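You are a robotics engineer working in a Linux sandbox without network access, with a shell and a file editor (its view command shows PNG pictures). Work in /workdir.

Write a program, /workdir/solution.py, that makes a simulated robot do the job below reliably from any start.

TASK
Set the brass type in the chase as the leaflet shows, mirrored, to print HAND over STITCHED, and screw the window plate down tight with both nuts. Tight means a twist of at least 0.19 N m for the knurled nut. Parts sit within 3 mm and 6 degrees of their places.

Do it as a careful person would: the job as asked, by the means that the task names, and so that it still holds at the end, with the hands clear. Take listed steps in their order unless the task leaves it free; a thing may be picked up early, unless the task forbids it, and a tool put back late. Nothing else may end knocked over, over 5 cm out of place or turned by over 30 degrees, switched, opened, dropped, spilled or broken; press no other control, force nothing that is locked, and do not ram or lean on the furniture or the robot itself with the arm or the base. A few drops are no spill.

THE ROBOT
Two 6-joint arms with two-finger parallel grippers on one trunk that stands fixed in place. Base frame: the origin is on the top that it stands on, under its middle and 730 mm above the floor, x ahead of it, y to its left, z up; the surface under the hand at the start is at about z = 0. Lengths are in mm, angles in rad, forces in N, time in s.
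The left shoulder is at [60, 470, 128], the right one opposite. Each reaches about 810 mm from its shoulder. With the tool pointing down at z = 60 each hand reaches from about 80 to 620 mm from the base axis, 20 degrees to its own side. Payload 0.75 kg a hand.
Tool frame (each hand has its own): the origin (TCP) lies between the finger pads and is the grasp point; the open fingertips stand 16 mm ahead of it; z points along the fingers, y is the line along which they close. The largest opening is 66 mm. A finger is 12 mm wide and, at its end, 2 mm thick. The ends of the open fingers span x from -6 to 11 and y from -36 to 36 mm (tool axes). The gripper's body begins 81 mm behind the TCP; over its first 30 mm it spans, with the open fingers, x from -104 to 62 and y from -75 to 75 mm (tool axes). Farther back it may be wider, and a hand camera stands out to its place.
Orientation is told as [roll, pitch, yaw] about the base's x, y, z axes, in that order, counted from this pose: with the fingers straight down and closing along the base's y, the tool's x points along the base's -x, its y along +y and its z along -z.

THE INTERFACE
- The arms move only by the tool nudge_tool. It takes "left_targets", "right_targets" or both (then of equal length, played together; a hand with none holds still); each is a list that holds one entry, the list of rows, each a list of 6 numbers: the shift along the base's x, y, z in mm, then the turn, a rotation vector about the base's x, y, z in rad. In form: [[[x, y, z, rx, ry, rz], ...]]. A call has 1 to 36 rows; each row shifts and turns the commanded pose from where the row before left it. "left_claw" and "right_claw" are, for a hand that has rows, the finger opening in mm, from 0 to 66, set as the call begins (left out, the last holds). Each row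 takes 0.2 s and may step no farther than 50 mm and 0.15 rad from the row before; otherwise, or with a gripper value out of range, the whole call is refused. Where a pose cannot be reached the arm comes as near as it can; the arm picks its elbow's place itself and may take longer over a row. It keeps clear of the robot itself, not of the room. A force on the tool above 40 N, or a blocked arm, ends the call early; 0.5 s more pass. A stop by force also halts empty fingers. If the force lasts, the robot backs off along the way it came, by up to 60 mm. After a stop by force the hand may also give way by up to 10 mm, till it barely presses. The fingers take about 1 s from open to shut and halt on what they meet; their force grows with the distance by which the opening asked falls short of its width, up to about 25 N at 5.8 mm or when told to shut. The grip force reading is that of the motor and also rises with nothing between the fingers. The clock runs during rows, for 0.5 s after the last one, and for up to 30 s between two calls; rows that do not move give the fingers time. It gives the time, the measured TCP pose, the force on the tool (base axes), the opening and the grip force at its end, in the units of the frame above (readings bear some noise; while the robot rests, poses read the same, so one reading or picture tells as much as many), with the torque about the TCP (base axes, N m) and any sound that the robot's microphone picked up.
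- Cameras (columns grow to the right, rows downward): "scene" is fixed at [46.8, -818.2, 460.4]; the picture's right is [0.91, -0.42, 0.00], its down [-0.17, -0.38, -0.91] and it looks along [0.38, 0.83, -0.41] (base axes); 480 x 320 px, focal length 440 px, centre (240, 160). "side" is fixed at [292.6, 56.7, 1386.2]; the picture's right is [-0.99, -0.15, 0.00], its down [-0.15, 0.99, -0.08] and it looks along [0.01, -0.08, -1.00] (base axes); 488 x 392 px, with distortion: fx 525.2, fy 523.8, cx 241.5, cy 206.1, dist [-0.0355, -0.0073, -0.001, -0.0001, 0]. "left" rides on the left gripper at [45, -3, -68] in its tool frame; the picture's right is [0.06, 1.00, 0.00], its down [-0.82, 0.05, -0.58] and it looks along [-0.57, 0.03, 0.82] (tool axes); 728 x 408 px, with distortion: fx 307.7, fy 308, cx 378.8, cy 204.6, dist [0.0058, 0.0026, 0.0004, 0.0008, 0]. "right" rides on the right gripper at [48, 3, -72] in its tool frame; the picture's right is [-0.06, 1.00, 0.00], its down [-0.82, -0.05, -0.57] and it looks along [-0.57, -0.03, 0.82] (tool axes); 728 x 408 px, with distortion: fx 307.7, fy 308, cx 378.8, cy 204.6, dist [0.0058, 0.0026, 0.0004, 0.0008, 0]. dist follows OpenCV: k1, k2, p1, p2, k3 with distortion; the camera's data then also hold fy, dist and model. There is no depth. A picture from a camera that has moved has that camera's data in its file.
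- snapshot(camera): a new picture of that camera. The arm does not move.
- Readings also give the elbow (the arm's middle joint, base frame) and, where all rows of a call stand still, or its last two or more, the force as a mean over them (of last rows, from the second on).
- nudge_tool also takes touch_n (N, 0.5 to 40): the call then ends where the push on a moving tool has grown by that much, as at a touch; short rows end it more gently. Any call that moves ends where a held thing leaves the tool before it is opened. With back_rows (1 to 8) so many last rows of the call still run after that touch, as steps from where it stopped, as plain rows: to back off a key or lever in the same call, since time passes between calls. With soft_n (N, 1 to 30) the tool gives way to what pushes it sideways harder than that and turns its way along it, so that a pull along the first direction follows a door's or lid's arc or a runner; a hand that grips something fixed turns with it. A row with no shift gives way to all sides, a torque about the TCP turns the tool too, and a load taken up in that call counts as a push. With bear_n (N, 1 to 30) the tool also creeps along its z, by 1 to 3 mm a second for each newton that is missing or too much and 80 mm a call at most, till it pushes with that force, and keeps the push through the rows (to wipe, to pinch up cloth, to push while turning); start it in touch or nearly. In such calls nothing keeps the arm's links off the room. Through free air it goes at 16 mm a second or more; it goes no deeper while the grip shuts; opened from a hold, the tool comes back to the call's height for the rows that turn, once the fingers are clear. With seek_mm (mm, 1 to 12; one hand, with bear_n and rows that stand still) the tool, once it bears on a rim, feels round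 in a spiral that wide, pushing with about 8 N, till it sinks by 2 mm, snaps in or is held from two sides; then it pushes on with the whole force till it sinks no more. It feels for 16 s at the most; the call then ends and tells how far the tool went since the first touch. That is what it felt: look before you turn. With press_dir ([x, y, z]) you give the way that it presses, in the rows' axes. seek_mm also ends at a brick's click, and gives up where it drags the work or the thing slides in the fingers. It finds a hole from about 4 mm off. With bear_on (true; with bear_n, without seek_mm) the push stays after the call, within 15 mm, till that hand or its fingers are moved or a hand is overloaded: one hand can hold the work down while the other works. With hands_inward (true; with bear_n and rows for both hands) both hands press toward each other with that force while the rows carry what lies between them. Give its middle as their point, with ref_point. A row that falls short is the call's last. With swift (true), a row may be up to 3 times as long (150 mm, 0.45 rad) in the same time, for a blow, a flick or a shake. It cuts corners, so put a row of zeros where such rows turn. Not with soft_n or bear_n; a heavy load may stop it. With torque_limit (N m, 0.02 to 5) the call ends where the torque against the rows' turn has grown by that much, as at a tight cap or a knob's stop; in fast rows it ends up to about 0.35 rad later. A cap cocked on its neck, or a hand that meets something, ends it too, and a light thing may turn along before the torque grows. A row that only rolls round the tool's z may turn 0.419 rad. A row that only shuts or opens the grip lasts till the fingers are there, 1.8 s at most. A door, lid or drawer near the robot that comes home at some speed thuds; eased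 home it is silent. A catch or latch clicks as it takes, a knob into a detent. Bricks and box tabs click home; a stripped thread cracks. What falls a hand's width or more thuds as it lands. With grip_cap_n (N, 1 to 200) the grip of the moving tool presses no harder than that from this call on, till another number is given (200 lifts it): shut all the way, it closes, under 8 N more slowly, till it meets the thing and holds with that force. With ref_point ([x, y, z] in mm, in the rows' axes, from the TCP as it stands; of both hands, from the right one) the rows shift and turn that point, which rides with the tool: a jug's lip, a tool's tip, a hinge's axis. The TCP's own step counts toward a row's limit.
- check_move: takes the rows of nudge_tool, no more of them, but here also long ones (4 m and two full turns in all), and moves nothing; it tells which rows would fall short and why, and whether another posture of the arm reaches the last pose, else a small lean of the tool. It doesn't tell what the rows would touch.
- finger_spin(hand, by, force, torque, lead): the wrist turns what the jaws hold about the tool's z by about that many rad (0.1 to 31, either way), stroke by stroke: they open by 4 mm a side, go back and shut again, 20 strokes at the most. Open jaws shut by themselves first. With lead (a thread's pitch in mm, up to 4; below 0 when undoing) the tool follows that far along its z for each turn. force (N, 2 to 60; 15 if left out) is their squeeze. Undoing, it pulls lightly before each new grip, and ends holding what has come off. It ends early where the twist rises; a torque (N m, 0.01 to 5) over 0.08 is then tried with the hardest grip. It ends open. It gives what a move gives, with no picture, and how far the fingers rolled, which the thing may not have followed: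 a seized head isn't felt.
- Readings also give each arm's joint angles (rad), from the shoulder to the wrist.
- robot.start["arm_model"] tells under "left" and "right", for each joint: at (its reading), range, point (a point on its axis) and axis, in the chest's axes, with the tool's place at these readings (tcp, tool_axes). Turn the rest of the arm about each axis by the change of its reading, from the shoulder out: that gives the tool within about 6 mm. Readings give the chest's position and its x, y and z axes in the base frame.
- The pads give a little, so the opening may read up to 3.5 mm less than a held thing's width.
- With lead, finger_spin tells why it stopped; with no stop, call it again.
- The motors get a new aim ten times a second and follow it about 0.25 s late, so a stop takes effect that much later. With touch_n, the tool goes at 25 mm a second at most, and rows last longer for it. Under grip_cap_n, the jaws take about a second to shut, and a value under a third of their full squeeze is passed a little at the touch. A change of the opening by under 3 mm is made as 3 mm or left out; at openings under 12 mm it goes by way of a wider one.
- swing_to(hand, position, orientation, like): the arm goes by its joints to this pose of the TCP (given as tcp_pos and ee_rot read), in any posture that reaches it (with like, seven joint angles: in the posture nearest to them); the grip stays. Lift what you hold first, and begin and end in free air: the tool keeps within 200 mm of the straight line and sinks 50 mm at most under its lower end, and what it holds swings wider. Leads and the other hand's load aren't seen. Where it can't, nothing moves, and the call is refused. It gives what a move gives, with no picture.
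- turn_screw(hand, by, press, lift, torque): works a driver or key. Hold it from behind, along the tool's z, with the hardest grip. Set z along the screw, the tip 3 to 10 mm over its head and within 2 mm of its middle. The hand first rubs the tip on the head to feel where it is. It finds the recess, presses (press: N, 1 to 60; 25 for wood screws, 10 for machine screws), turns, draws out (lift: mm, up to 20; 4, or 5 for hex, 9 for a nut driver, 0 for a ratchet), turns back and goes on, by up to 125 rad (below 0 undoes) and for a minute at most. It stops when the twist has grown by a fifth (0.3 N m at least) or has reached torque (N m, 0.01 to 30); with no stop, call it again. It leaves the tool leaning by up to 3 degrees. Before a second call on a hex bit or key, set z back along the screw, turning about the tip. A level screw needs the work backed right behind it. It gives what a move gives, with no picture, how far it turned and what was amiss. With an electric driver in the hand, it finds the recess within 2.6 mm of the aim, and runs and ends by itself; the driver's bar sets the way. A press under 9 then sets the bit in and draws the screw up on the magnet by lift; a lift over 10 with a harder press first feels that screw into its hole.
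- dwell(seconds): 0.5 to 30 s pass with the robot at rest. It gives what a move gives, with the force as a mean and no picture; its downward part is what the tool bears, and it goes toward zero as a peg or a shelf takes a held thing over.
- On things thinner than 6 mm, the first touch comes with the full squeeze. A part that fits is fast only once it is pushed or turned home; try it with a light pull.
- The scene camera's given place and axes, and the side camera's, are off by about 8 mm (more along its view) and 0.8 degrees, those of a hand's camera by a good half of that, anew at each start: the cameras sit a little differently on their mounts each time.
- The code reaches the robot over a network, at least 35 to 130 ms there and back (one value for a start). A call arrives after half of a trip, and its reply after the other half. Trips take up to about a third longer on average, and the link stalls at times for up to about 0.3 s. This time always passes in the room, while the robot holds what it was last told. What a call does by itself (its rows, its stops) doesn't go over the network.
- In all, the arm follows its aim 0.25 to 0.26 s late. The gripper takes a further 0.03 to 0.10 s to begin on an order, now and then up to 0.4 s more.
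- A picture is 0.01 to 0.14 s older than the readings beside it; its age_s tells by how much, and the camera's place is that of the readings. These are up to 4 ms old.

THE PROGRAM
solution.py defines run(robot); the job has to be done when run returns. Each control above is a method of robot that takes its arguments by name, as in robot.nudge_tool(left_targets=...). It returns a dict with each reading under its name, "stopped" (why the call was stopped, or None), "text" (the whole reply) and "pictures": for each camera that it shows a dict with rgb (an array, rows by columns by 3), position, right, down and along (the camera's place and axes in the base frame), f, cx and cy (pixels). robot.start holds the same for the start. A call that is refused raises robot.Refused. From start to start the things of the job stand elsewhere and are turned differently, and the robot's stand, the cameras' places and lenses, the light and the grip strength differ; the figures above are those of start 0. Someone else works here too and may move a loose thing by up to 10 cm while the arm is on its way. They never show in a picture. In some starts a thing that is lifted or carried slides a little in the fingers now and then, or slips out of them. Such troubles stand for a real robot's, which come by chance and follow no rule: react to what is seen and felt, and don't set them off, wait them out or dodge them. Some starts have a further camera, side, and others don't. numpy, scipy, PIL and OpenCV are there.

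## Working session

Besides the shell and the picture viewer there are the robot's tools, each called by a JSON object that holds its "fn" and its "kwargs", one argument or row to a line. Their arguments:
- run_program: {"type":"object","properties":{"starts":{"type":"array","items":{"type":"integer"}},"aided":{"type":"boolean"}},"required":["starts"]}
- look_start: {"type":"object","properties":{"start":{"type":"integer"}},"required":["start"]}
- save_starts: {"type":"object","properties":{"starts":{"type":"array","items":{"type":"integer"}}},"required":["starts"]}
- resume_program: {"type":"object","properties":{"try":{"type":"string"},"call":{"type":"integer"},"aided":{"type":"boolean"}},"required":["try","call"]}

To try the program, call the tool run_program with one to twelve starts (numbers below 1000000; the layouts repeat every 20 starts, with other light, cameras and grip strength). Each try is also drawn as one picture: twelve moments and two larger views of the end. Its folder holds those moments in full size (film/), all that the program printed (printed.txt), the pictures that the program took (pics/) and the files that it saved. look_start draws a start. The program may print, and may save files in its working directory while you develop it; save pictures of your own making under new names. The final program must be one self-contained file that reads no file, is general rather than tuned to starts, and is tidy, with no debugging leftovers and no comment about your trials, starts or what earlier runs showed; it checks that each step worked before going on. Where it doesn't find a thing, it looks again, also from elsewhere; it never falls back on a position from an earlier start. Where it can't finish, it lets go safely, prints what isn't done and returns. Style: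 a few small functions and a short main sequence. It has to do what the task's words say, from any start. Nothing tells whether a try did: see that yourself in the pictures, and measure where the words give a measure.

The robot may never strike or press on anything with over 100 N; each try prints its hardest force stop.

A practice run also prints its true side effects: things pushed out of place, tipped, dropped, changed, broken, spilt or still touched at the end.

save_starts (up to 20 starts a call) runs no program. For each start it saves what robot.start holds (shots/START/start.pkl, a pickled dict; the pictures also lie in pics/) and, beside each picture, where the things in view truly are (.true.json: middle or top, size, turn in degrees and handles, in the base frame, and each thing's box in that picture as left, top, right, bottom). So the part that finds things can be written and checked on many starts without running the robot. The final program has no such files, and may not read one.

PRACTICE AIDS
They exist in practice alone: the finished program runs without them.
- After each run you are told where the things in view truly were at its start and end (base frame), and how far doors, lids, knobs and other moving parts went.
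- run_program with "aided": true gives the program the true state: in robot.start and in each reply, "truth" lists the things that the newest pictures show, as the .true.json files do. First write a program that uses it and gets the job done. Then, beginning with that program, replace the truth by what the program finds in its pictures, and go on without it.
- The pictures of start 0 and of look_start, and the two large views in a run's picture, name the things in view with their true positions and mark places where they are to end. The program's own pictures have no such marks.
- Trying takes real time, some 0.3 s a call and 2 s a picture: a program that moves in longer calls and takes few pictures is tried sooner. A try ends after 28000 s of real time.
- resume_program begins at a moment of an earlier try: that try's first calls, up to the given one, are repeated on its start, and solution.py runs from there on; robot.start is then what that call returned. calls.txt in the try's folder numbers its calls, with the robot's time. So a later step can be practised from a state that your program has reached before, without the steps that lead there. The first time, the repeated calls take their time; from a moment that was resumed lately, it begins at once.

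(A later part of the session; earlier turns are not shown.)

```bash
cd /workdir && cat log.py && cat x12.py && cat cap.py && cat build.sh && wc -l src/*
```

```text
import pickle as _pk, time as _time, sys as _sys, traceback as _tb
np.set_printoptions(precision=1, suppress=True, linewidth=190)
READS,  LOG, _S = [], [], dict(t=0, calls=0)
import builtins as _bi
_F = []
def print(*a, **k):
    if not _F: _F.append(open("trace.txt", "w"))
    _bi.print(*a, file=_F[0], flush=True)
    if str(a[0]).startswith(("END", "Not done", "The type", "RESULT")): _bi.print(*a)
def d6(a, b):
    m = inv(a) @ b
    return np.r_[m[:3, 3], np.degrees(rotvec(m))]
def _p(t): return "%s%s %s %.2f" % (t.name, "" if stands(t) else "~%.1f" % t.pose[2, 2], np.r_[middle_of(t), np.degrees(heading(t.pose))].round().astype(int), t.quality)
def _logged_look(self):
    reply = self.robot.snapshot(camera=self.hand)
    pic, t = reply["pictures"][self.hand], reply.get("truth") or []
    t = t["things"] if isinstance(t, dict) else t
    if _S["bench"].count >= 16 and _S.get("truth"):
        for x in t:
            if "plate" in x["name"] or "nut" in x["name"]: print("        TRUE", *[v for k, v in x.items() if k != "box"])
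    v = self.view(pic).hide_fingers(self.opening)
    f = _sys._getframe(1)
    while f.f_code.co_name in ("watch_held", "watch_chase", "w", "hover"): f = f.f_back
    LOG.append(dict(pic={**pic, "rgb": None}, snap=len(LOG) + _S.get("cal", 0), hand=v.hand, mount=self.mount, op=self.opening, h=self.hand, tag=f.f_code.co_name, t=self.reply["time"],
                    chase=_S["bench"].chase, count=_S["bench"].count, truth=t, held=self.held and (self.held.thing.name, self.held.hold)))
    v.n = len(LOG) - 1
    return v
Arm.look = _logged_look
_read = Arm.read
def _logged_read(self, reply):
    _S["t"] = reply["time"]; _S["calls"] += 1; _read(self, reply)
    if hasattr(self, "aim") and any(w in reply["text"] for w in ("short", "reach", "near")): print("   TEXT", _S["t"], reply["stopped"], [l[:300] for l in reply["text"].split("\n") if any(w in l for w in ("short", "reach", "near"))])
    if any(w in reply["text"] for w in ("crack", "thud", "sound", "heard", "click")): print("   SOUND", _S["t"], [l[:200] for l in reply["text"].split("\n") if any(w in l for w in ("crack", "thud", "sound", "heard", "click"))])
    if _time.time() - _T0 > globals().get("CAP", 3700) and not _S.get("cut"): _S["cut"] = 1; raise Unfinished("DEV TIME CAP")
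    if hasattr(self, "aim"): READS.append((reply["time"], self.hand, self.joints, self.solve(self.aim, self.joints), reply[self.hand + "_wrist_force"], reply[self.hand + "_moment"], self.forward(self.joints)[1], self.opening, _sys._getframe(2).f_code.co_name))
Arm.read = _logged_read
_binit = Bench.__init__
def _init(self, robot):
    _S["bench"] = self; _binit(self, robot)
Bench.__init__ = _init
def _wrap(name, before=None, after=None, space=None):
    space = space or globals()
    f = space[name] if isinstance(space, dict) else getattr(space, name)
    def w(*a, **k):
        if before: print(before(*a, **k))
        r = f(*a, **k)
        if after:
            t = after(r, *a, **k)
            if t: print(t)
        return r
    if isinstance(space, dict): space[name] = w
    else: setattr(space, name, w)
def _state(b):
    return dict(chase=b.chase, count=b.count, things=[t._replace(view=None)[:3] for t in b.things], free=b.free, green=b.green, mounts=[a.mount for a in b.arms], t=_S["t"], n=len(LOG))
STATES = []
def _mount(b):
    name = PARTS[b.count]; STATES.append(_state(b))
    return "== %s %d  t=%.0f view %d real %.0f cpu %.0f" % (name, b.count, _S["t"], len(LOG), _time.time() - _T0, _time.process_time())
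_wrap("mount", _mount)
_wrap("survey", None, lambda r, b: "survey chase %s free %d\n  " % (None if b.chase is None else d6(np.eye(4), b.chase), b.free.sum()) + "\n  ".join(map(_p, b.things)), Bench)
_wrap("search_for", lambda b, n, near: "  SEARCH %s near %s view %d" % (n, near, len(LOG)), None, Bench)
_wrap("sight", None, lambda r, b, h, g: "  sight v%d %s -> %s" % (len(LOG) - 1, _p(h), r and _p(r)))
_wrap("choose_grip", None, lambda r, b, t, *a: None if r else "  NO GRIP " + _p(t))
_wrap("pick", lambda b, g: "  pick %s skew %.1f cost %.2f direct %d lean %s op %.0f x %s z %s" % (g.arm.hand, norm(rotvec(g.skew)), g.cost, g.direct, g.lean and round(g.lean, 2), g.opening, *((g.thing.pose @ g.hold)[:3, [0, 2]].T * 10)),
      lambda r, b, g: "   held v%d op %.1f off %s" % (len(LOG) - 1, g.arm.opening, d6(g.hold, g.arm.held.hold)))
_wrap("put_aside", None, lambda r, b: "  ASIDE v%d %s" % (len(LOG) - 1, _p(b.things[-1])))
_fit = fit
def fit(*a, **k):
    r = _fit(*a, **k); _S["fitpose"] = r[0]; _S["q"] = _S.get("q", [])[-3:] + [r[1:]]; return r
_wrap("watch_chase", None, lambda r, b, reach, o=(): "    v%d %s q %.2f %.2f/%d C %s F %s" % (len(LOG) - 1, b.arm.held and d6(b.chase @ SEATS[min(b.count, 18)], b.arm.held.thing.pose), b.arm.held.thing.quality if b.arm.held else 0, *_S["q"][-1], d6(np.eye(4), b.chase)[[0, 1, 2, 5]], np.array(b.arm.reply[b.arm.hand + "_wrist_force"]).round().astype(int)))
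_wrap("in_place", None, lambda r, b: "   IN PLACE %s %s q %.2f/%d" % (r, d6(b.chase @ SEATS[min(b.count, 18)], _S["fitpose"]), *_S["q"][-1]))
def _roll(r, a, angle, *k, **kk):
    f = _sys._getframe(2).f_code.co_name; _S.setdefault("tw", [])
    if f == "tighten": _S["tw"].append("%.2f:%.2f" % (a.winding(), a.reply[a.hand + "_moment"][2]))
    if r: return "     ROLL STOP %s %.2f j6 %.2f op %.1f %s" % (f, angle, a.joints[5], a.opening, r[:70])
    if f == "screw_down": return "     stroke op %.1f" % a.opening
_wrap("roll", None, _roll, Arm)
def _tight(r, a, tw):
    t, _S["tw"] = _S["tw"], []
    return "     TIGHTEN %.2f %s op %.1f %s" % (np.mean(sorted(tw + [0] * 3)[-3:]), tight(tw), a.opening, " ".join(t[-8:]))
_wrap("tighten", None, _tight)
_wrap("surround_nut", None, lambda r, b, s, h, a=0: "   NUT v%d h %.1f -> %.1f fit %s q %.2f/%d hand %s" % (len(LOG) - 1, h, r, d6(b.chase @ s, _S["fitpose"]), *_S["q"][-1], d6(b.chase @ s, b.arm.pose)))
_wrap("regain", lambda b: "   TROUBLE %s" % (_sys._getframe(2).f_locals.get("trouble") or _sys._getframe(3).f_locals.get("trouble")))
_wrap("calibrate", None, lambda r, a: _S.update(cal=_S.get("cal", 0) + 1), Arm)
_wrap("find_chase", lambda b: "  FIND CHASE", None, Bench)
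_T0 = _time.time()
_run = run
def run(robot):
    try: globals().get("main", _run)(robot)
    except Unfinished as e: print("END", e)
    except Exception: print("END", _tb.format_exc())
    finally:
        import resource
        print("END t=%.0f calls %d views %d real %.0f cpu %.0f mem %.0f" % (_S["t"], _S["calls"], len(LOG), _time.time() - _T0, _time.process_time(), resource.getrusage(0).ru_maxrss / 1e3))
        _pk.dump(LOG, open("log.pkl", "wb")); _pk.dump(READS, open("reads.pkl", "wb")); _pk.dump(STATES + [_state(_S["bench"])], open("states.pkl", "wb"))
_wrap("doubt_type", None, lambda r, b: "   DOUBT count %d" % b.count, Bench)
_wrap("attempt", None, lambda r, b: "   VERIFIED %d" % b.count if r and not _sys._getframe(2).f_locals["goal"] == b.count + 1 else None)
CAP = 2300
_approach, _dropped = approach, set()
def approach(bench, seat, place):
    arm = bench.arm
    if "rng" not in _S:
        _S["rng"] = np.random.default_rng(int(abs(bench.chase[0, 3]) * 1000) % 100000); _S["from"] = (0, 3, 7, 7)[_S["rng"].integers(4)]
    rng = _S["rng"]
    if _S["from"] <= bench.count < 16 and bench.count not in _dropped:
        _dropped.add(bench.count)
        mode = rng.integers(3)
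        p = (rng.uniform(-40, 20), rng.uniform(-22, 22), rng.uniform(55, 70)) if mode == 0 else (rng.uniform(-15, 0), rng.uniform(-8, 8), 46 if mode == 1 else 30)
        way = unit(np.r_[(over(bench, seat, *p)[:2, 3] - arm.pose[:2, 3]), 0])
        arm.travel(shift(*-12 * way * (mode == 0)) @ over(bench, seat, *p[:2], max(p[2], 46), 0.12))
        arm.go(shift(*-12 * way * (mode == 0)) @ over(bench, seat, *p, 0.12))
        print("   DROP %d mode %d at %s" % (bench.count, mode, np.round(p)))
        try:
            arm.send([shift(*25 * k * way * (mode == 0)) @ arm.aim for k in (1, 2)], 20)
            arm.grip(0)
        except Trouble: arm.grip(0)
        raise Trouble("dropped")
    _approach(bench, seat, place)
def main(robot):
    bench = Bench(robot)
    try:
        prepare(bench)
        while bench.count < 16: mount(bench)
    except Unfinished as e: print("END", e, bench.count)
    finally:
        print("RESULT count", bench.count, "drops", len(_dropped))
        retire(bench)
CAP = 5400
#!/bin/bash
# build.sh [extra files]: concatenates the sources
cd /workdir; cat src/[a-w]_*.py "$@" > solution.py; python3 -m py_compile solution.py && wc -l solution.py
   89 src/a_geom.py
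   79 src/b_shapes.py
  128 src/c_parts.py
  156 src/d_view.py
  191 src/e_find.py
  206 src/f_arm.py
  191 src/g_bench.py
  206 src/h_plan.py
  207 src/i_move.py
   71 src/j_set.py
  146 src/k_clamp.py
  114 src/w_main.py
 1784 total
```

```bash
cd /workdir && cat src/w_main.py src/i_move.py
```

```text
# ---------------------------------------------------------------- the job

def title(name):
    return {BLANK: "blank", "*": "lozenge", UNREAD: "block", NUT: NUT, PLATE: PLATE}.get(name, name + " block")


def seated(bench, thing):
    """Whether the thing is the next part and sits in its place, or is a nut on its stud."""
    name, seat = PARTS[bench.count], SEATS[bench.count]
    limits = (4, 4, 10, .2, .2, 4) if name == NUT else (3, 2.5, 3, .09, .09, .09)
    return thing.name == name and any((abs(offset(bench, seat, twin.pose)) < limits).all() for twin in twins(thing))


def in_place(bench):
    """Whether the part just let go of shows in its seat. If not, it is noted as a loose thing there."""
    view = watch_chase(bench, 8)
    thing = Thing(PARTS[bench.count], bench.chase @ SEATS[bench.count], 1)
    pose, share, _ = fit(view, SHAPES[thing.name], thing.pose, [2, 2, 2, .02, .02, .04], bench.under(thing))
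    if share > (0.47 if thing.name == PLATE else 0.55) and seated(bench, thing._replace(pose=pose)):
        return True
    bench.things.append(thing)
    return False


def ready(bench):
    """Whether the hand holds the next part so that it can put it in."""
    name, held = PARTS[bench.count], bench.arm.held
    return (held.direct and held.thing.name == name and fit_to_set(name, held.hold, 2.5) and bench.troubles < 3
            and effort(bench.arm, over(bench, SEATS[bench.count], 0, 0, 0)) < np.inf)


def attempt(bench):
    """Fetch the next part and put it in, or else put it on the mat for a better grip; whether it is mounted."""
    name, seat = PARTS[bench.count], SEATS[bench.count]
    if not (bench.arm.held or bench.on_stud):
        grip = find(bench, name)
        if not seated(bench, grip.thing):
            pick(bench, grip)
        else:
            bench.forget(*[thing for thing in bench.things if apart(thing, grip.thing) < 5])
            if name != NUT:
                return True
            bench.on_stud = True
    if bench.arm.held:
        tried = ready(bench)
        if not (tried and {PLATE: set_plate, NUT: start_nut}.get(name, set_block)(bench, seat)):
            put_aside(bench)
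            if tried or bench.troubles:
                bench.doubt_type()
            return False
        bench.on_stud = name == NUT
    return screw_down(bench, seat) if bench.on_stud else in_place(bench)


def mount(bench):
    """Mount the next part, beginning again after trouble."""
    trouble, bench.failed, bench.on_stud, bench.strokes, bench.twists = None, [], False, 0, []
    goal, last_survey = bench.count + 1, bench.surveys + 7
    for _ in range(25):
        if bench.surveys > last_survey:
            break
        try:
            if trouble:
                regain(bench)
            if isinstance(trouble, ChaseLost):
                bench.find_chase()
            trouble = None
            if attempt(bench):
                bench.count += 1
            if bench.count == goal:
                return
        except (Trouble, bench.arm.robot.Refused) as error:
            trouble = error
    raise Unfinished(f"the {title(PARTS[bench.count])} could not be put in")


def prepare(bench):
    """Calibrate the cameras and find the things."""
    for _ in range(3):
        try:
            for arm in bench.arms:
                arm.calibrate()
            return bench.survey()
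        except (Trouble, bench.arms[0].robot.Refused):
            bench.use(None)
    raise Unfinished("the chase was not found")


def retire(bench):
    """Put down whatever is held, and take the hands clear."""
    for _ in range(3):
        try:
            if bench.arm:
                regain(bench)
                if bench.arm.held:
                    put_aside(bench)
            return bench.use(None)
        except (Trouble, Unfinished, bench.arm.robot.Refused):
            pass


def run(robot):
    bench = Bench(robot)
    try:
        prepare(bench)
        while bench.count < len(PARTS):
            mount(bench)
        print("The type is set and both nuts are tight.")
    except Unfinished as reason:
        print(f"Not done: {reason}. Still to mount: {', '.join(title(name) for name in PARTS[bench.count:])}.")
    finally:
        retire(bench)


# ---------------------------------------------------------------- taking and putting down

SHUT = {PLATE: 51}  # no farther, or fingers that lose the plate would sweep over the type


def empty(arm, name):
    return arm.opening < SHUT.get(name, 2) + 4


def refit(view, thing, reach, others=(), least=0.5):
    """The thing as it shows in a new picture, if it is within reach of where it was."""
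    shape, free = SHAPES[thing.name], 0.001 if thing.name == NUT else 0.1
    if thing.name == PLATE:
        tries = [(shape, thing.pose, reach), (FACE_OF_PLATE, thing.pose, reach)]
        if not thing.quality:  # it has fallen: on the mat, the chase or the type, level or leaning
            tries += [(FACE_OF_PLATE, shift(z=z) @ thing.pose @ turn(X * tilt), 60) for z in (8, 30) for tilt in (0, 0.5, -0.5)]
        pose, share, count = max((locate(view, *way, others) for way in tries), key=lambda result: result[1] * result[2])
    else:
        others = () if thing.name == NUT else others
        guess = search(view, shape, thing.pose, (reach, reach, min(reach / 2, 9)), 1.5, others=others)[0]
        pose, share, count = fit(view, shape, guess, [8, 8, 8, .04, .04, free], others, axes=guess[:3, :3])
    return Thing(thing.name, pose, share, view) if share >= least - 0.1 * (thing.name == NUT) and count >= 30 else None


def sight(bench, hint, grip):
    """Look at a known thing from just above; what really lies there, if anything."""
    bench.use(grip.arm)
    bench.failed.append(grip.thing.pose @ grip.hold)
    grip.arm.travel(lookout(grip), max(grip.opening, 50))
    view, place = grip.arm.look(), middle_of(hint)
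    bench.note_room(view)
    seen = [thing for thing in bench.note_things(view, place) if norm(middle_of(thing)[:2] - place[:2]) < 60]
    bench.forget(hint)
    like = [thing for thing in seen if could_be(thing, hint.name) or hint.name == UNREAD != NUT != thing.name]
    stood = on_rim(hint) and hint.view is None and not any(map(stands, like))  # put there, so it only seems to lean
    if hint.name == PLATE or bench.at_seat(hint) and (hint.name == NUT or all(apart(thing, hint) > 12 for thing in like)):
        faint = refit(view, hint, {PLATE: 36, NUT: 18}.get(hint.name, 9), bench.under(hint))
    elif stood or all(norm(middle_of(thing)[:2] - place[:2]) > 30 for thing in seen) and (hint.name == NUT or not stands(hint)):
        faint = refit(view, hint, 24, least=0.5 if stood else 0.6)
    else:
        faint = None
    thing = above_table(faint) if faint else min(like, key=lambda thing: apart(thing, hint), default=None)
    if thing:
        bench.failed.pop()
        bench.forget(*[other for other in like if apart(other, thing) < 12])
        if thing.name == NUT and thing.pose[:3, 2] @ hint.pose[:3, 2] < (0 if on_rim(thing) else -0.8):
            thing = turned_over(thing)  # its faces look alike
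        thing = thing._replace(view=None, quality=1) if stood else thing
        bench.things.append(thing)
    return thing


def could_be(thing, name):
    """Whether it is the part of that name, or a block whose face does not show."""
    return thing.name == name or name in [*TYPE, UNREAD] and thing.name in (BLANK, UNREAD) and (
        thing.name == UNREAD or not stands(thing))


def close_in(bench, thing, name):
    """Look at a known thing from where it is best taken; the grip for it, if it is to be taken."""
    for looks in range(6):
        grip = choose_grip(bench, thing, 0.3 * looks ** 2)
        if grip and looks and poised(bench, grip):
            return grip
        if grip and grip.arm is not bench.arm:
            bench.use(grip.arm)
            grip = grip if reachable(grip) else choose_grip(bench, thing)
        if not grip and looks < 2:  # it may prove to be within reach when seen from nearby
            nearer = shift(*30 * unit(np.r_[(350, 0) - middle_of(thing)[:2], 0]))
            grip = choose_grip(bench, thing._replace(pose=nearer @ thing.pose, view=None))
        thing = sight(bench, thing, grip) if grip else bench.forget(thing)
        if not (thing and (could_be(thing, name) or bench.in_the_way(thing))):
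            return None


def urgency(bench, thing, name):
    """What is at the next seat, in the way or lost comes first, then what is surest and nearest."""
    first = 2 * bench.at_seat(thing) + bench.in_the_way(thing) + 1.5 * (not thing.quality)
    distance = norm(middle_of(thing) - (bench.chase @ SEATS[bench.count])[:3, 3])
    return first + worth(thing) + 0.1 * stands(thing) + 0.2 * (thing.name == name) - distance / 2000


def find(bench, name):
    """Bring a hand over what is in the way or could be the named part, searching if none is known; the grip for it."""
    searches, last = 0, (bench.chase @ SEATS[bench.count])[:3, 3]
    for _ in range(20):
        hints = [thing for thing in bench.things if could_be(thing, name) or bench.in_the_way(thing)]
        hint = max(hints, default=None, key=lambda thing: urgency(bench, thing, name))
        if hint:
            last, grip = middle_of(hint), close_in(bench, hint, name)
            if grip:
                return grip
        elif searches < 3:
            searches += 1
            bench.search_for([name, UNREAD][:1 + (name in TYPE)], last)
    raise Unfinished(f"the {title(name)} was not found within reach")


def pick(bench, grip):
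    """Close in on the thing by sight, take it and lift it."""
    arm, thing = grip.arm, grip.thing
    bench.failed.append(thing.pose @ grip.hold)
    up, reach = 18 if corners(thing)[:, 2].min() > 8 else 25, 9
    for tries_left in range(5, -1, -1):
        goal = thing.pose @ grip.hold @ shift(z=up)
        arm.go(goal, pace=20 if reach > 5 else 9, opening=grip.opening)
        arm.settle(goal, 2 if up else 1.2, 2)
        seen = refit(arm.look(), thing._replace(pose=thing.pose @ grip.skew), reach, bench.under(thing))
        if not seen:
            raise Trouble(f"the {title(thing.name)} is not where it was")
        thing = seen._replace(pose=seen.pose @ inv(grip.skew))
        off = abs((inv(thing.pose @ grip.hold) @ arm.pose)[:3, 3])
        off[2] -= 3 * (thing.name == PLATE and (arm.pressed() or not tries_left))  # it may have no room under it
        if (off < ((3.5, 4, 5) if arm.pressed() else (1.4, 2.5, 1.8) if tries_left else (3.5, 4, 3.5))).all():
            break
        if not tries_left or up and arm.pressed():
            raise Trouble(f"the hand does not get to the {title(thing.name)}")
        up, reach = 14 if arm.pressed() else 0 if off[1] < 3 and off[0] < 5 else min(up, 14), 4.5
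    if arm.pressed():  # fingers that bear on the table cannot shut
        arm.relax(lowering=0.1)
    arm.relax(opening=SHUT.get(thing.name, 0))
    if empty(arm, thing.name):
        raise Trouble("the fingers shut on nothing")
    bench.forget(*[other for other in bench.things if other.view is grip.thing.view
                   and norm(middle_of(other) - middle_of(grip.thing)) < 5])
    centring = shift(y=-(inv(thing.pose @ grip.hold) @ arm.pose)[1, 3])
    arm.held = grip._replace(thing=thing, hold=inv(thing.pose) @ arm.pose @ centring)
    bench.taken, bench.troubles = thing, 0
    arm.go(shift(z=15) @ arm.pose, shift(z=HOVER) @ arm.pose, pace=20)
    bench.note_room(watch_held(arm))
    bench.failed.pop()


def watch_held(arm, others=()):
    """A new picture, with the hold brought up to date from it, and the held thing masked."""
    view, thing = arm.look(), arm.held.thing
    if empty(arm, thing.name):
        raise Trouble(f"the {title(thing.name)} is not in the fingers")
    shape, known, axes = HELD[thing.name], view.hand @ inv(arm.held.hold), view.hand[:3, :3]
    turns = {NUT: (.008, .002, .0002), PLATE: (.016, .012, .004)}.get(thing.name, (.004, .012, .004))
    spread = np.array([.5, .2, .5, *turns])
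    pose, share, count = fit(view, shape, known, spread, others, (3, 2, 2), axes)
    pad, best = view.hand @ inv(PAD), 1.3 * share * count
    for lean in (0, 0.2, -0.2, 0.45, -0.45)[:1 if thing.name in (BLANK, NUT) else 5]:
        if share > 0.65:
            break
        guess = search(view, shape, pad @ turn(Y * lean) @ inv(pad) @ known, (6, 6, 6), 1.5, others=others)[0]
        result = fit(view, shape, guess, 5 * spread, others, (4, 3, 2, 2), axes)
        aside = abs(between(known, result[0])[:3] @ axes[:, 1])
        if result[1] > 0.5 and result[1] * result[2] > best and aside < 2.5:
            (pose, share, count), best = result, result[1] * result[2]
    arm.held = arm.held._replace(thing=thing._replace(pose=pose, quality=share), hold=inv(pose) @ view.hand)
    if thing.name != PLATE:
        view.hide(view.silhouette(arm.held.thing))
    return view


def lower(arm, goal):
    """Go down to about the goal in short steps, till the held thing rests on something."""
    arm.go(goal @ shift(z=14), shift(z=14) @ goal, pace=20)
    for z in range(9, -20, -5):
        before = arm.pose[2, 3]
        arm.push(shift(z=z) @ goal, pace=3)
        if before - arm.pose[2, 3] < 2 and arm.pose[2, 3] - goal[2, 3] - z > 4:
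            break


def let_go(arm, opening):
    arm.relax(lowering=0.8)
    arm.grip(opening, grip_cap_n=FULL)
    arm.held = None
    arm.go(arm.pose @ shift(z=18), arm.pose @ shift(z=HOVER - 10), pace=14)


def put_aside(bench):
    """Put the held thing on a bare part of the mat, upright if it can be, or else back where it was taken from."""
    arm = bench.arm
    for _ in range(5):
        _, hand, rested = resting_place(bench, arm.held)
        if hand is None:
            hand, rested = bench.taken.pose @ arm.held.hold, bench.taken
        if norm(between(arm.pose, hand @ shift(z=HOVER)) * [1, 1, 1, 100, 100, 100]) < 35:
            break
        arm.travel(hand @ shift(z=HOVER))
        bench.note_room(watch_held(arm))
    lower(arm, hand)
    let_go(arm, max(arm.held.opening, arm.opening + 10))
    bench.things.append(rested._replace(quality=1))


def regain(bench):
    """After trouble: lift the hand clear, make its aim known again, and note where a lost thing should be."""
    arm = bench.arm
    bench.troubles += 1
    below = arm.pose[:3, 3] * (1, 1, 0) + Z * MAT
    if arm.held and empty(arm, arm.held.thing.name):
        bench.things.append(Thing(arm.held.thing.name, upright(*below, heading(arm.pose @ inv(arm.held.hold)))))
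        arm.held = None
        if norm(below - bench.chase[:3, 3]) < 200:
            bench.doubt_type()
    opening = None if arm.held else max(arm.opening + 10, 23)
    arm.send([arm.aim] * 4 + [shift(z=max(20, TRAVEL - arm.pose[2, 3])) @ arm.aim], opening, grip_cap_n=FULL)
    arm.swing(arm.rest(arm.joints), arm.joints)
    if arm.joints[4] < 0.1:  # the wrist has flipped over
        arm.park()
```

```bash
cd /workdir && cat src/g_bench.py src/h_plan.py
```

```text
# ---------------------------------------------------------------- the bench

MAT = 15.0
SPOTS = grid(np.arange(120, 521, 20), np.arange(-400, 401, 20), [MAT])
DISC = np.array([point for point in grid(np.arange(-36, 37, 9), np.arange(-36, 37, 9), [0]) if norm(point) < 38])


class Bench:
    """The two arms, and what is known of the things before them."""

    def __init__(self, robot):
        self.arms = [Arm(robot, hand) for hand in HANDS]
        self.arm, self.chase, self.taken, self.count, self.surveys = None, None, None, 0, 0
        self.things, self.failed, self.troubles = [], [], 0
        self.on_stud, self.strokes, self.twists = False, 0, []
        self.free, self.green = np.zeros(len(SPOTS), bool), np.zeros(len(SPOTS), bool)

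    def use(self, arm):
        if self.arm not in (None, arm):
            self.arm.travel(shift(z=max(0, 160 - self.arm.pose[2, 3])) @ self.arm.pose)
            self.arm.park()
        self.arm = arm

    def viewpoints(self):
        """Arms and poses from which the whole table shows; they differ from one survey to the next."""
        back, aside, height = [(0, 0, 220), (40, 40, 170), (15, -25, 190)][self.surveys % 3]
        self.surveys += 1
        rows = [(130, 0.3), (170 + back, 0), (255 + back, 0), (340 + back, 0), (400, -0.15)]
        return [(arm, shift(x, arm.side * y, height) @ turn(Y * pitch)) for arm in self.arms
                for y, order in ((320 + aside, 1), (135 + aside, -1)) for x, pitch in rows[::order]]

    def pictures(self, viewpoints):
        for arm, pose in viewpoints:
            self.use(arm)
            arm.travel(pose, None if arm.held else 66)
            yield arm.look()

    def survey(self):
        """Look at everything afresh."""
        views = list(self.pictures(self.viewpoints()))
        if self.chase is None:
            chase, share = find_flat(views, CHASES[0])
            if share < 0.55:
                raise Trouble("the chase was not found")
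            self.chase = chase
        self.things = []
        for view in views:
            self.note_room(view)
        for view in views:
            self.note_things(view)
        plate, share = find_flat(views, SHAPES[PLATE])
        self.things += [Thing(PLATE, plate, share)] * bool(share > 0.5)

    def note_room(self, view):
        """Note where the mat is, and where it is bare."""
        seen = view.mat(SPOTS[:, None] + DISC)
        near = norm(SPOTS - view.eye) < 2 * (view.eye[2] - MAT)
        covered, bare = (seen < 0).sum(1) > 1, (seen > 0).mean(1) > 0.8
        self.free = np.where(near & (covered | bare), ~covered, self.free)
        self.green |= near & (view.mat(SPOTS) > 0) & ((seen > 0).mean(1) > 0.3)

    def far_edge(self, y=0, width=150):
        return SPOTS[self.green & (abs(SPOTS[:, 1] - y) < width), 0].max(initial=0)

    def behind_mat(self, point):
        """Whether the point lies beyond the mat's far edge, where the leaflet stands."""
        return point[0] > self.far_edge(np.clip(point[1], -150, 150), 50) + 45 + 0.2 * max(0, abs(point[1]) - 150)

    def note_things(self, view, around=None):
        """Add the loose things in the picture to those known. Around the given point they replace the old ones."""
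        chase, margin = self.chase, 45
        if view.shows(view.project(apply(chase, grid([-100, -50, 0, 50, 100], [-30, 30], [0])))).any():
            pose, share, count = locate(view, CHASES[self.count], chase, 33)
            if share > 0.55 and count > 100:
                chase, margin = pose, 0

        def loose(point):
            mounted = [seat[:3, 3] for name, seat in zip(PARTS[:self.count], SEATS) if name != PLATE]
            return not self.behind_mat(point) and all(norm((apply(inv(chase), point) - place)[:2]) > 10 + margin
                                                      for place in mounted)

        def wanted(point):
            return loose(point) and (around is None or norm(point[:2] - around[:2]) < 120)

        blocks = find_blocks(view, wanted) if self.count < len(TYPE) else []
        seen = [thing for thing in blocks + find_nuts(view, wanted) if loose(middle_of(thing))]
        seen = seen if around is None else list(map(above_table, seen))
        unmatched = [thing for thing in self.things if thing.name != PLATE]
        for thing in sorted(seen, key=lambda new: min([apart(new, old) for old in unmatched], default=0)):
            old = min(unmatched, key=lambda old: apart(thing, old), default=None)
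            if old is not None and apart(thing, old) < 45:
                unmatched = [other for other in unmatched if other is not old]
                if around is None and worth(old) > worth(thing):
                    continue
                self.forget(old)
            self.things.append(thing)
        if around is not None:
            self.forget(*[old for old in unmatched if self.in_plain_sight(old, view)
                          and norm(middle_of(old)[:2] - around[:2]) < 100])
            if norm(chase[:2, 3] - self.chase[:2, 3]) > 20 or any(map(self.covers, [around, *map(middle_of, seen)])):
                self.chase = chase
        return seen

    @staticmethod
    def in_plain_sight(thing, view):
        return view.shows(view.project(middle_of(thing) + DISC * 0.7)).all()

    def forget(self, *things):
        self.things = [thing for thing in self.things if not any(thing is other for other in things)]

    def views_near(self, point):
        """Pictures from all viewpoints, beginning with those nearest to the point."""
        return self.pictures(sorted(self.viewpoints(), key=lambda viewpoint: (
            viewpoint[0].side * point[1] < 0, norm(viewpoint[1][:2, 3] - point[:2]))))

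    def find_chase(self):
        holder = self.arm
        for view in self.views_near(self.chase[:3, 3]):
            pose, share = find_flat([view], CHASES[self.count])
            if share > 0.6 and view.shows(view.project(apply(pose, grid([-110, 0, 110], [-30, 30], [0])))).mean() > 0.6:
                self.chase = pose
                break
        self.use(holder)

    def search_for(self, names, near):
        """Look around, beginning where the thing was last known, till one with any of these names shows."""
        if PLATE in names:
            self.survey()
            if all(thing.name != PLATE for thing in self.things):  # from afar it does not stand out from the chase
                self.things.append(Thing(PLATE, self.chase @ shift(z=-15)))
            return
        for view in self.views_near(near):
            self.note_room(view)
            self.note_things(view)
            if any(thing.name in names and thing.quality > 0.77 for thing in self.things):
                return

    def covers(self, point):
        return bool((abs(apply(inv(self.chase), point)[:2]) < (114, 36)).all())

    def under(self, thing):
        """The chase as a body in a picture, if the thing lies on it."""
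        return [(CHASES[self.count], self.chase)] * self.covers(middle_of(thing))

    def at_seat(self, thing):
        return norm(thing.pose[:2, 3] - (self.chase @ SEATS[self.count])[:2, 3]) < 12

    def in_the_way(self, thing):
        """Whether it surely is a loose block on the chase."""
        return thing.name not in (NUT, PLATE) and thing.quality > 0.8 and self.covers(middle_of(thing))

    def doubt_type(self):
        """Plan to look whether the last block still stands, and whether anything lies where the next is to go."""
        if self.count < len(TYPE):
            self.things.append(Thing(UNREAD, self.chase @ SEATS[self.count] @ shift(-15)))
            if self.count:
                self.count -= 1
                self.things.append(Thing(PARTS[self.count], self.chase @ SEATS[self.count]))

    def obstacles(self, thing):
        """Boxes that the hand keeps clear of when it goes for the thing: the pose and half the size of each."""
        posts = [(0, 0, 43, 38), (0, 0, 22, 110)]  # the robot's mast and the bases of its arms: place, radius, height
        posts += [(*arm.points[1, :2], *size) for arm in self.arms for size in ((100, 13), (62, 160))]
        boxes = [(upright(x, y, 0, k * PI / 4), (r, 0.41 * r, height)) for x, y, r, height in posts for k in range(4)]
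        leaflet = upright(self.far_edge() + 33, 0, 0, -PI / 2) @ turn(X * 1.06) @ shift(0, 150, -40)
        boxes += [(leaflet, (225, 160, 40)), (self.chase @ shift(z=-8), (118, 38, 8))]
        boxes += [(self.chase @ seat @ shift(z=12), (7.5, 7, 12)) for seat in SEATS[:min(self.count, len(TYPE))]]
        boxes += [(self.chase @ shift(x, 0, 6), (3, 3, 7)) for x in (-STUD, STUD)]
        for other in self.things:
            if other.name == PLATE != thing.name or norm(middle_of(other)[:2] - middle_of(thing)[:2]) > 10:
                size = {NUT: (13, 13, 4.5), PLATE: (113, 29, 2)}.get(other.name, (7.2, 9, 12))
                boxes.append((frame(other.pose[:3, :3], middle_of(other)), size))
        return boxes


def above_table(thing):
    """The thing drawn nearer along the line of sight, if it seems to lie deeper than the table's top."""
    ray = thing.view.eye - middle_of(thing)
    return thing._replace(pose=shift(*ray / ray[2] * max(0, -3 - corners(thing)[:, 2].min())) @ thing.pose)


def apart(a, b):
    """How unlikely it is that two sightings are of the same thing."""
    return norm(middle_of(a)[:2] - middle_of(b)[:2]) + 29 * (a.name != b.name)


def worth(thing):
    """How far a sighting is to be trusted."""
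    return thing.quality - (norm(middle_of(thing) - thing.view.eye) / 2000 if thing.view else 0.3)


# ---------------------------------------------------------------- choosing a grip

# thing: as it is once the fingers have shut; skew: its pose before that, and hold: the hand's pose, both in its frame;
# lean: about the closing axis when the hand lets go, None if it is to right the thing.
Grip = namedtuple("Grip", "cost arm thing skew hold opening lean direct")
LEANS = np.radians([0, 10, -10, 20, -20, 32, -32])
PAD = shift(3.5, 0, 11)
HOVER, DETOUR, SKEWED = 65, 3.0, 4.0
HOUSING = np.array([[x, y, z] for z, reach in ((81, 104), (104, 125), (170, 125)) for x, y in [
    (reach, 0), (reach - 8, 30), (reach - 8, -30), (50, 65), (50, -65), (0, 75), (0, -75), (-45, 55), (-45, -55),
    (-62, 0)]] + [[-58, 20, 58], [-58, -20, 58]])


def finger_points(opening, heights=(0, 7, 14, 24)):
    return np.array([[x, side * (opening / 2 + y), h - 16] for h in heights for side in (-1, 1)
                     for x in (-8.9 - 0.18 * h, -3.8, 1.3 + 0.37 * h) for y in (0, 2 + 0.45 * h)])


def crowding(hands, opening, boxes, floor):
    """How close the open hand comes to the boxes at each pose: 0 with room to spare, high if it would touch."""
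    local = np.vstack([finger_points(opening), HOUSING])
    margin = np.where(local[:, 2] > 40, 7, 0)
    points = local @ hands[:, :3, :3].transpose(0, 2, 1) + hands[:, None, :3, 3]
    gaps = np.where(margin, points[..., 2] - floor - MAT, 99)
    for pose, size in boxes:
        near = norm(hands[:, :2, 3] - pose[:2, 3]) < 220 + size[0]
        gaps[near] = np.minimum(gaps[near], norm(np.maximum(abs(apply(inv(pose), points[near])) - size, 0)))
    return np.interp((gaps - margin).min(1), [-7, 0, 2.5, 8], [12, 6, 0.6, 0])


def effort(arm, hands):
    return np.maximum(arm.strain(hands), arm.strain(hands @ shift(z=HOVER)))


def effort_to_set(bench, arm, name, hold):
    """How awkward it is to bring a thing so held to the next seat, tilted as it is on the way in."""
    seat = bench.chase @ SEATS[bench.count]
    return max(effort(arm, seat @ hold), arm.strain(seat @ shift(z=46) @ turn(-0.12 * X * (name != NUT)) @ hold))


def twins(thing):
    """The thing in each pose in which it looks the same."""
    if thing.name != NUT:
        turns = [turn(Z * half) for half in (0, PI)[:1 + (thing.name in HALF_WAY_ROUND)]]
    elif abs(thing.pose[2, 2]) > 0.92:
        turns = [turn(Z * angle) for angle in np.arange(6) * PI / 6]
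    else:
        turns = [turn(Z * np.arctan2(thing.pose[2, 1], thing.pose[2, 0]))]
    return [thing._replace(pose=thing.pose @ step) for step in turns]


def shoved(thing):
    """The thing as it is, and as the shutting fingers can turn it: on the spot, and a leaning nut onto its rim."""
    axis, middle = thing.pose[:3, 2], middle_of(thing)
    if thing.name == PLATE or thing.name == NUT and abs(axis[2]) > 0.92:
        return [thing]
    tips = [0 * Z, unit(np.cross(Z, axis)) * np.arcsin(axis[2])] if thing.name == NUT and abs(axis[2]) > 0.3 else [0 * Z]
    turns = [upright(*middle, yaw) @ turn(tip) @ shift(*-middle) for tip in tips for yaw in (0, -0.5, 0.5)]
    return [thing] + [thing._replace(pose=step @ thing.pose) for step in turns[1:]]


def holds(thing, sunk):
    """The ways in which the fingers can take the thing, which may lie sunk in a slot: hold, width and lean."""
    pose, floor, round_ = thing.pose, corners(thing)[:, 2].min() + 6 * sunk, thing.name == NUT
    widths = {NUT: (None, 26, 9), PLATE: (None, 57.6, None)}.get(thing.name, (14.5, 14, 23))
    for axis, width in enumerate(widths):
        if width is None or abs(pose[2, axis]) > 0.45 + 0.15 * sunk:
            continue
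        across = unit(pose[:3, axis] * (1, 1, 0)) if sunk and abs(pose[2, 2]) <= 0.92 else pose[:3, axis]
        for closing in (across, -across):
            up = pose[:3, 2] * np.sign(pose[2, 2]) if abs(pose[2, 2]) > 0.92 else unit(Z - closing * closing[2])
            for lean in [0.7] if round_ and stands(turned_over(thing)) else LEANS:
                axes = np.c_[np.cross(closing, up), closing, up] @ rot(Y * lean)
                if round_ and not stands(thing):
                    pad = pose[:3, 3] + 9.5 * up * (axis == 2)
                elif round_ or thing.name == PLATE:
                    pad = apply(pose, Z * (1.8 if round_ else -1)) - 2 * axes[:, 0] * round_
                elif stands(thing):
                    aside = -2.8 - 8 * max(0, axes[:, 2] @ pose[:3, 0]) if axis == 1 else 0
                    pad = apply(pose, (aside, 0, body_top(thing.name) - 4.6))
                else:
                    pad = apply(pose, Z * (12.5 if axis < 2 else 11))
                hand = frame(axes, pad) @ PAD
                clear = floor + 2 - 0.7 * round_ - apply(hand, finger_points(width, [0]))[:, 2].min()
                yield inv(pose) @ shift(z=max(0, clear) * (thing.name != PLATE)) @ hand, width, lean


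def fit_to_set(name, hold, slack=0):
    """Whether a thing so held can go straight to its place, without the fingers meeting the type."""
    limit = {NUT: 0.12, PLATE: 0.45}.get(name, 0.65)
    if abs(hold[1, 1]) < 0.95 or hold[2, 2] < np.cos(limit):
        return False
    if name in (NUT, PLATE):
        return abs(hold[0, 3]) < (5 if name == NUT else 25)
    fingers = apply(hold, finger_points(0, np.arange(0, 20, 1.5)))
    beside = fingers[fingers[:, 2] < body_top(name) + 0.5]
    return len(beside) > 36 and beside[:, 0].max() < 6.5 + slack and beside[:, 2].min() > 5.5


def righting(name, hold):
    """The lean that brings a thing so held nearest to upright, or from its head to its side; the tilt left."""
    tilt = np.arctan2(hold[2, 0], hold[2, 2])
    on_head = tilt > (2.2 if name == NUT else 2.45)
    lean = np.clip(-tilt, -0.8 if on_head and name == NUT else -0.66, 0.58)
    return lean, tilt + lean - PI / 2 * on_head


def grips(bench, thing):
    """All grips on the thing, with what each costs apart from reaching it."""
    sunk = thing.name not in (NUT, PLATE) and bench.covers(middle_of(thing))
    for twin, taken in [(twin, taken) for twin in twins(thing) for taken in shoved(twin)]:
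        for hold, width, lean in holds(taken, sunk):
            if taken is not twin:
                points = apply(inv(taken.pose @ hold), corners(twin))
                width = 2 * abs(points[(abs(points[:, 0] + 2.5) < 9.5) & (points[:, 2] > -17), 1]).max(initial=width / 2)
            left = righting(thing.name, hold)[1]
            tips = 1.0 if thing.name == NUT else 0.55 if twin.pose[2, 2] > -0.7 else 0.8
            rights = abs(hold[2, 1]) < 0.3 and -0.01 < left < tips
            for arm in bench.arms:
                at_seat = effort_to_set(bench, arm, thing.name, hold) if fit_to_set(thing.name, hold) else np.inf
                direct = at_seat < np.inf if stands(thing) else rights
                onward = DETOUR if not direct else at_seat + 0.2 * (hold[0, 0] < 0) if stands(thing) else 2 * left
                cost = onward + abs(lean) + abs((taken.pose @ hold)[2, 1]) + 0.05 * (arm is not bench.arm)
                yield Grip(cost + SKEWED * (taken is not twin), arm, taken, inv(taken.pose) @ twin.pose, hold,
                           min(width + 14, 66), None if rights else lean, direct)


def mat_crowding(grip):
    """How close a finger comes to the mat's edge, if the thing lies on the table beside it."""
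    view, floor = grip.thing.view, corners(grip.thing)[:, 2].min()
    if view is None or grip.thing.name == PLATE or floor > 12:
        return 0
    ring = view.mat(np.c_[circle(24) + middle_of(grip.thing)[:2], np.full(20, floor + MAT)])
    if (ring > 0).sum() > (0.55 if floor > 7 else 0.8) * (ring != 0).sum():
        return 0
    fingers = apply(grip.thing.pose @ grip.hold, finger_points(grip.opening, np.arange(0, 25, 3)))
    for gap, cost in ((0, 6), (1.5, 3), (3, 1.5), (4.5, 0.5)):
        low = fingers[fingers[:, 2] < floor + MAT + gap] * (1, 1, 0) + Z * (floor + MAT)
        if len(low) and (view.mat(low[:, None] + np.pad(circle(gap, corners=8), ((0, 0), (0, 1)))) > 0).any():
            return cost
    return 0


def resting_place(bench, grip):
    """The best place on the mat for a thing held by this grip: cost, the hand's pose there and the thing at rest."""
    lean, left = righting(grip.thing.name, grip.hold) if grip.lean is None else (grip.lean, 0)
    held = grip.thing._replace(pose=turn(Y * lean) @ inv(grip.hold), view=None)
    hand = shift(*-middle_of(held)[:2], -corners(held)[:, 2].min()) @ turn(Y * lean)
    rested = held._replace(pose=turn(-Y * left) @ held.pose)
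    rested = rested._replace(pose=shift(*-middle_of(rested)[:2], -corners(rested)[:, 2].min()) @ rested.pose)
    places = np.array([upright(*spot, yaw) for spot in SPOTS[bench.free] for yaw in np.arange(12) * PI / 6]).reshape(-1, 4, 4)
    cost = effort(grip.arm, places @ hand) + norm(places[:, :3, 3] - (bench.chase @ SEATS[bench.count])[:3, 3]) / 1000
    best = np.argsort(cost)[:min(500, np.isfinite(cost).sum())]
    if not len(best) or grip.thing.name == PLATE:
        return np.inf, None, None
    places, cost, boxes = places[best], cost[best], bench.obstacles(grip.thing)
    onward = np.full(len(places), DETOUR)
    for then in grips(bench, rested):
        if then.direct and then.cost < DETOUR:
            hands = places @ then.thing.pose @ then.hold
            price = then.cost + effort(then.arm, hands)
            better = price < onward
            price[better] += crowding(hands[better], then.opening, boxes, MAT)
            onward = np.minimum(onward, price)
    cost += onward + crowding(places @ hand, grip.opening, boxes, MAT)
    return cost.min(), places[cost.argmin()] @ hand, rested._replace(pose=places[cost.argmin()] @ rested.pose)


def lookout(grip):
    return grip.thing.pose @ grip.hold @ shift(-8, 0, HOVER)


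def reachable(grip):
    return grip.arm.reaches(lookout(grip), grip.thing.pose @ grip.hold @ shift(z=-4))


def poised(bench, grip):
    """Whether the hand in use is turned about as it is for this grip."""
    return grip.arm is bench.arm and norm(between(grip.arm.pose, grip.thing.pose @ grip.hold)[3:]) < 0.45


def choose_grip(bench, thing, inertia=0.0):
    """The best grip on the thing: one that takes it to its seat or rights it, or else leads to such a one."""
    boxes, options = bench.obstacles(thing), {}
    floor = bench.chase[2, 3] - 15 if bench.under(thing) else corners(thing)[:, 2].min()
    for grip in grips(bench, thing):
        hand = grip.thing.pose @ grip.hold
        cost = grip.cost + effort(grip.arm, hand) + inertia * (not poised(bench, grip))
        if cost < np.inf:
            cost += 2 * sum(norm(between(hand, tried) * [1, 1, 1, 100, 100, 100]) < 30 for tried in bench.failed)
            for narrow in (0, 5, 10)[:1 if thing.name == PLATE else 3]:
                option = grip._replace(opening=grip.opening - narrow)
                room = crowding(hand[None], option.opening, boxes, floor)[0] + mat_crowding(option) + (narrow / 8.5) ** 3
                options.setdefault((grip.arm, *hand.round(2).flat), []).append(option._replace(cost=cost + room))
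    best, count = (np.inf, None), 0
    for grip in sorted((min(same, key=lambda grip: grip.cost) for same in options.values()), key=lambda grip: grip.cost):
        if grip.cost >= best[0] or count == 16:
            break
        reached = reachable(grip) if grip.cost + 0.5 * (not grip.direct) < best[0] else False
        if reached is not False:
            onward = 0 if grip.direct else min(resting_place(bench, grip)[0], 99)
            doubt = 5 * (reached is None and inertia > 0)
            best, count = min(best, (grip.cost + onward + doubt, grip), key=lambda pair: pair[0]), count + 1
    return best[1]
```

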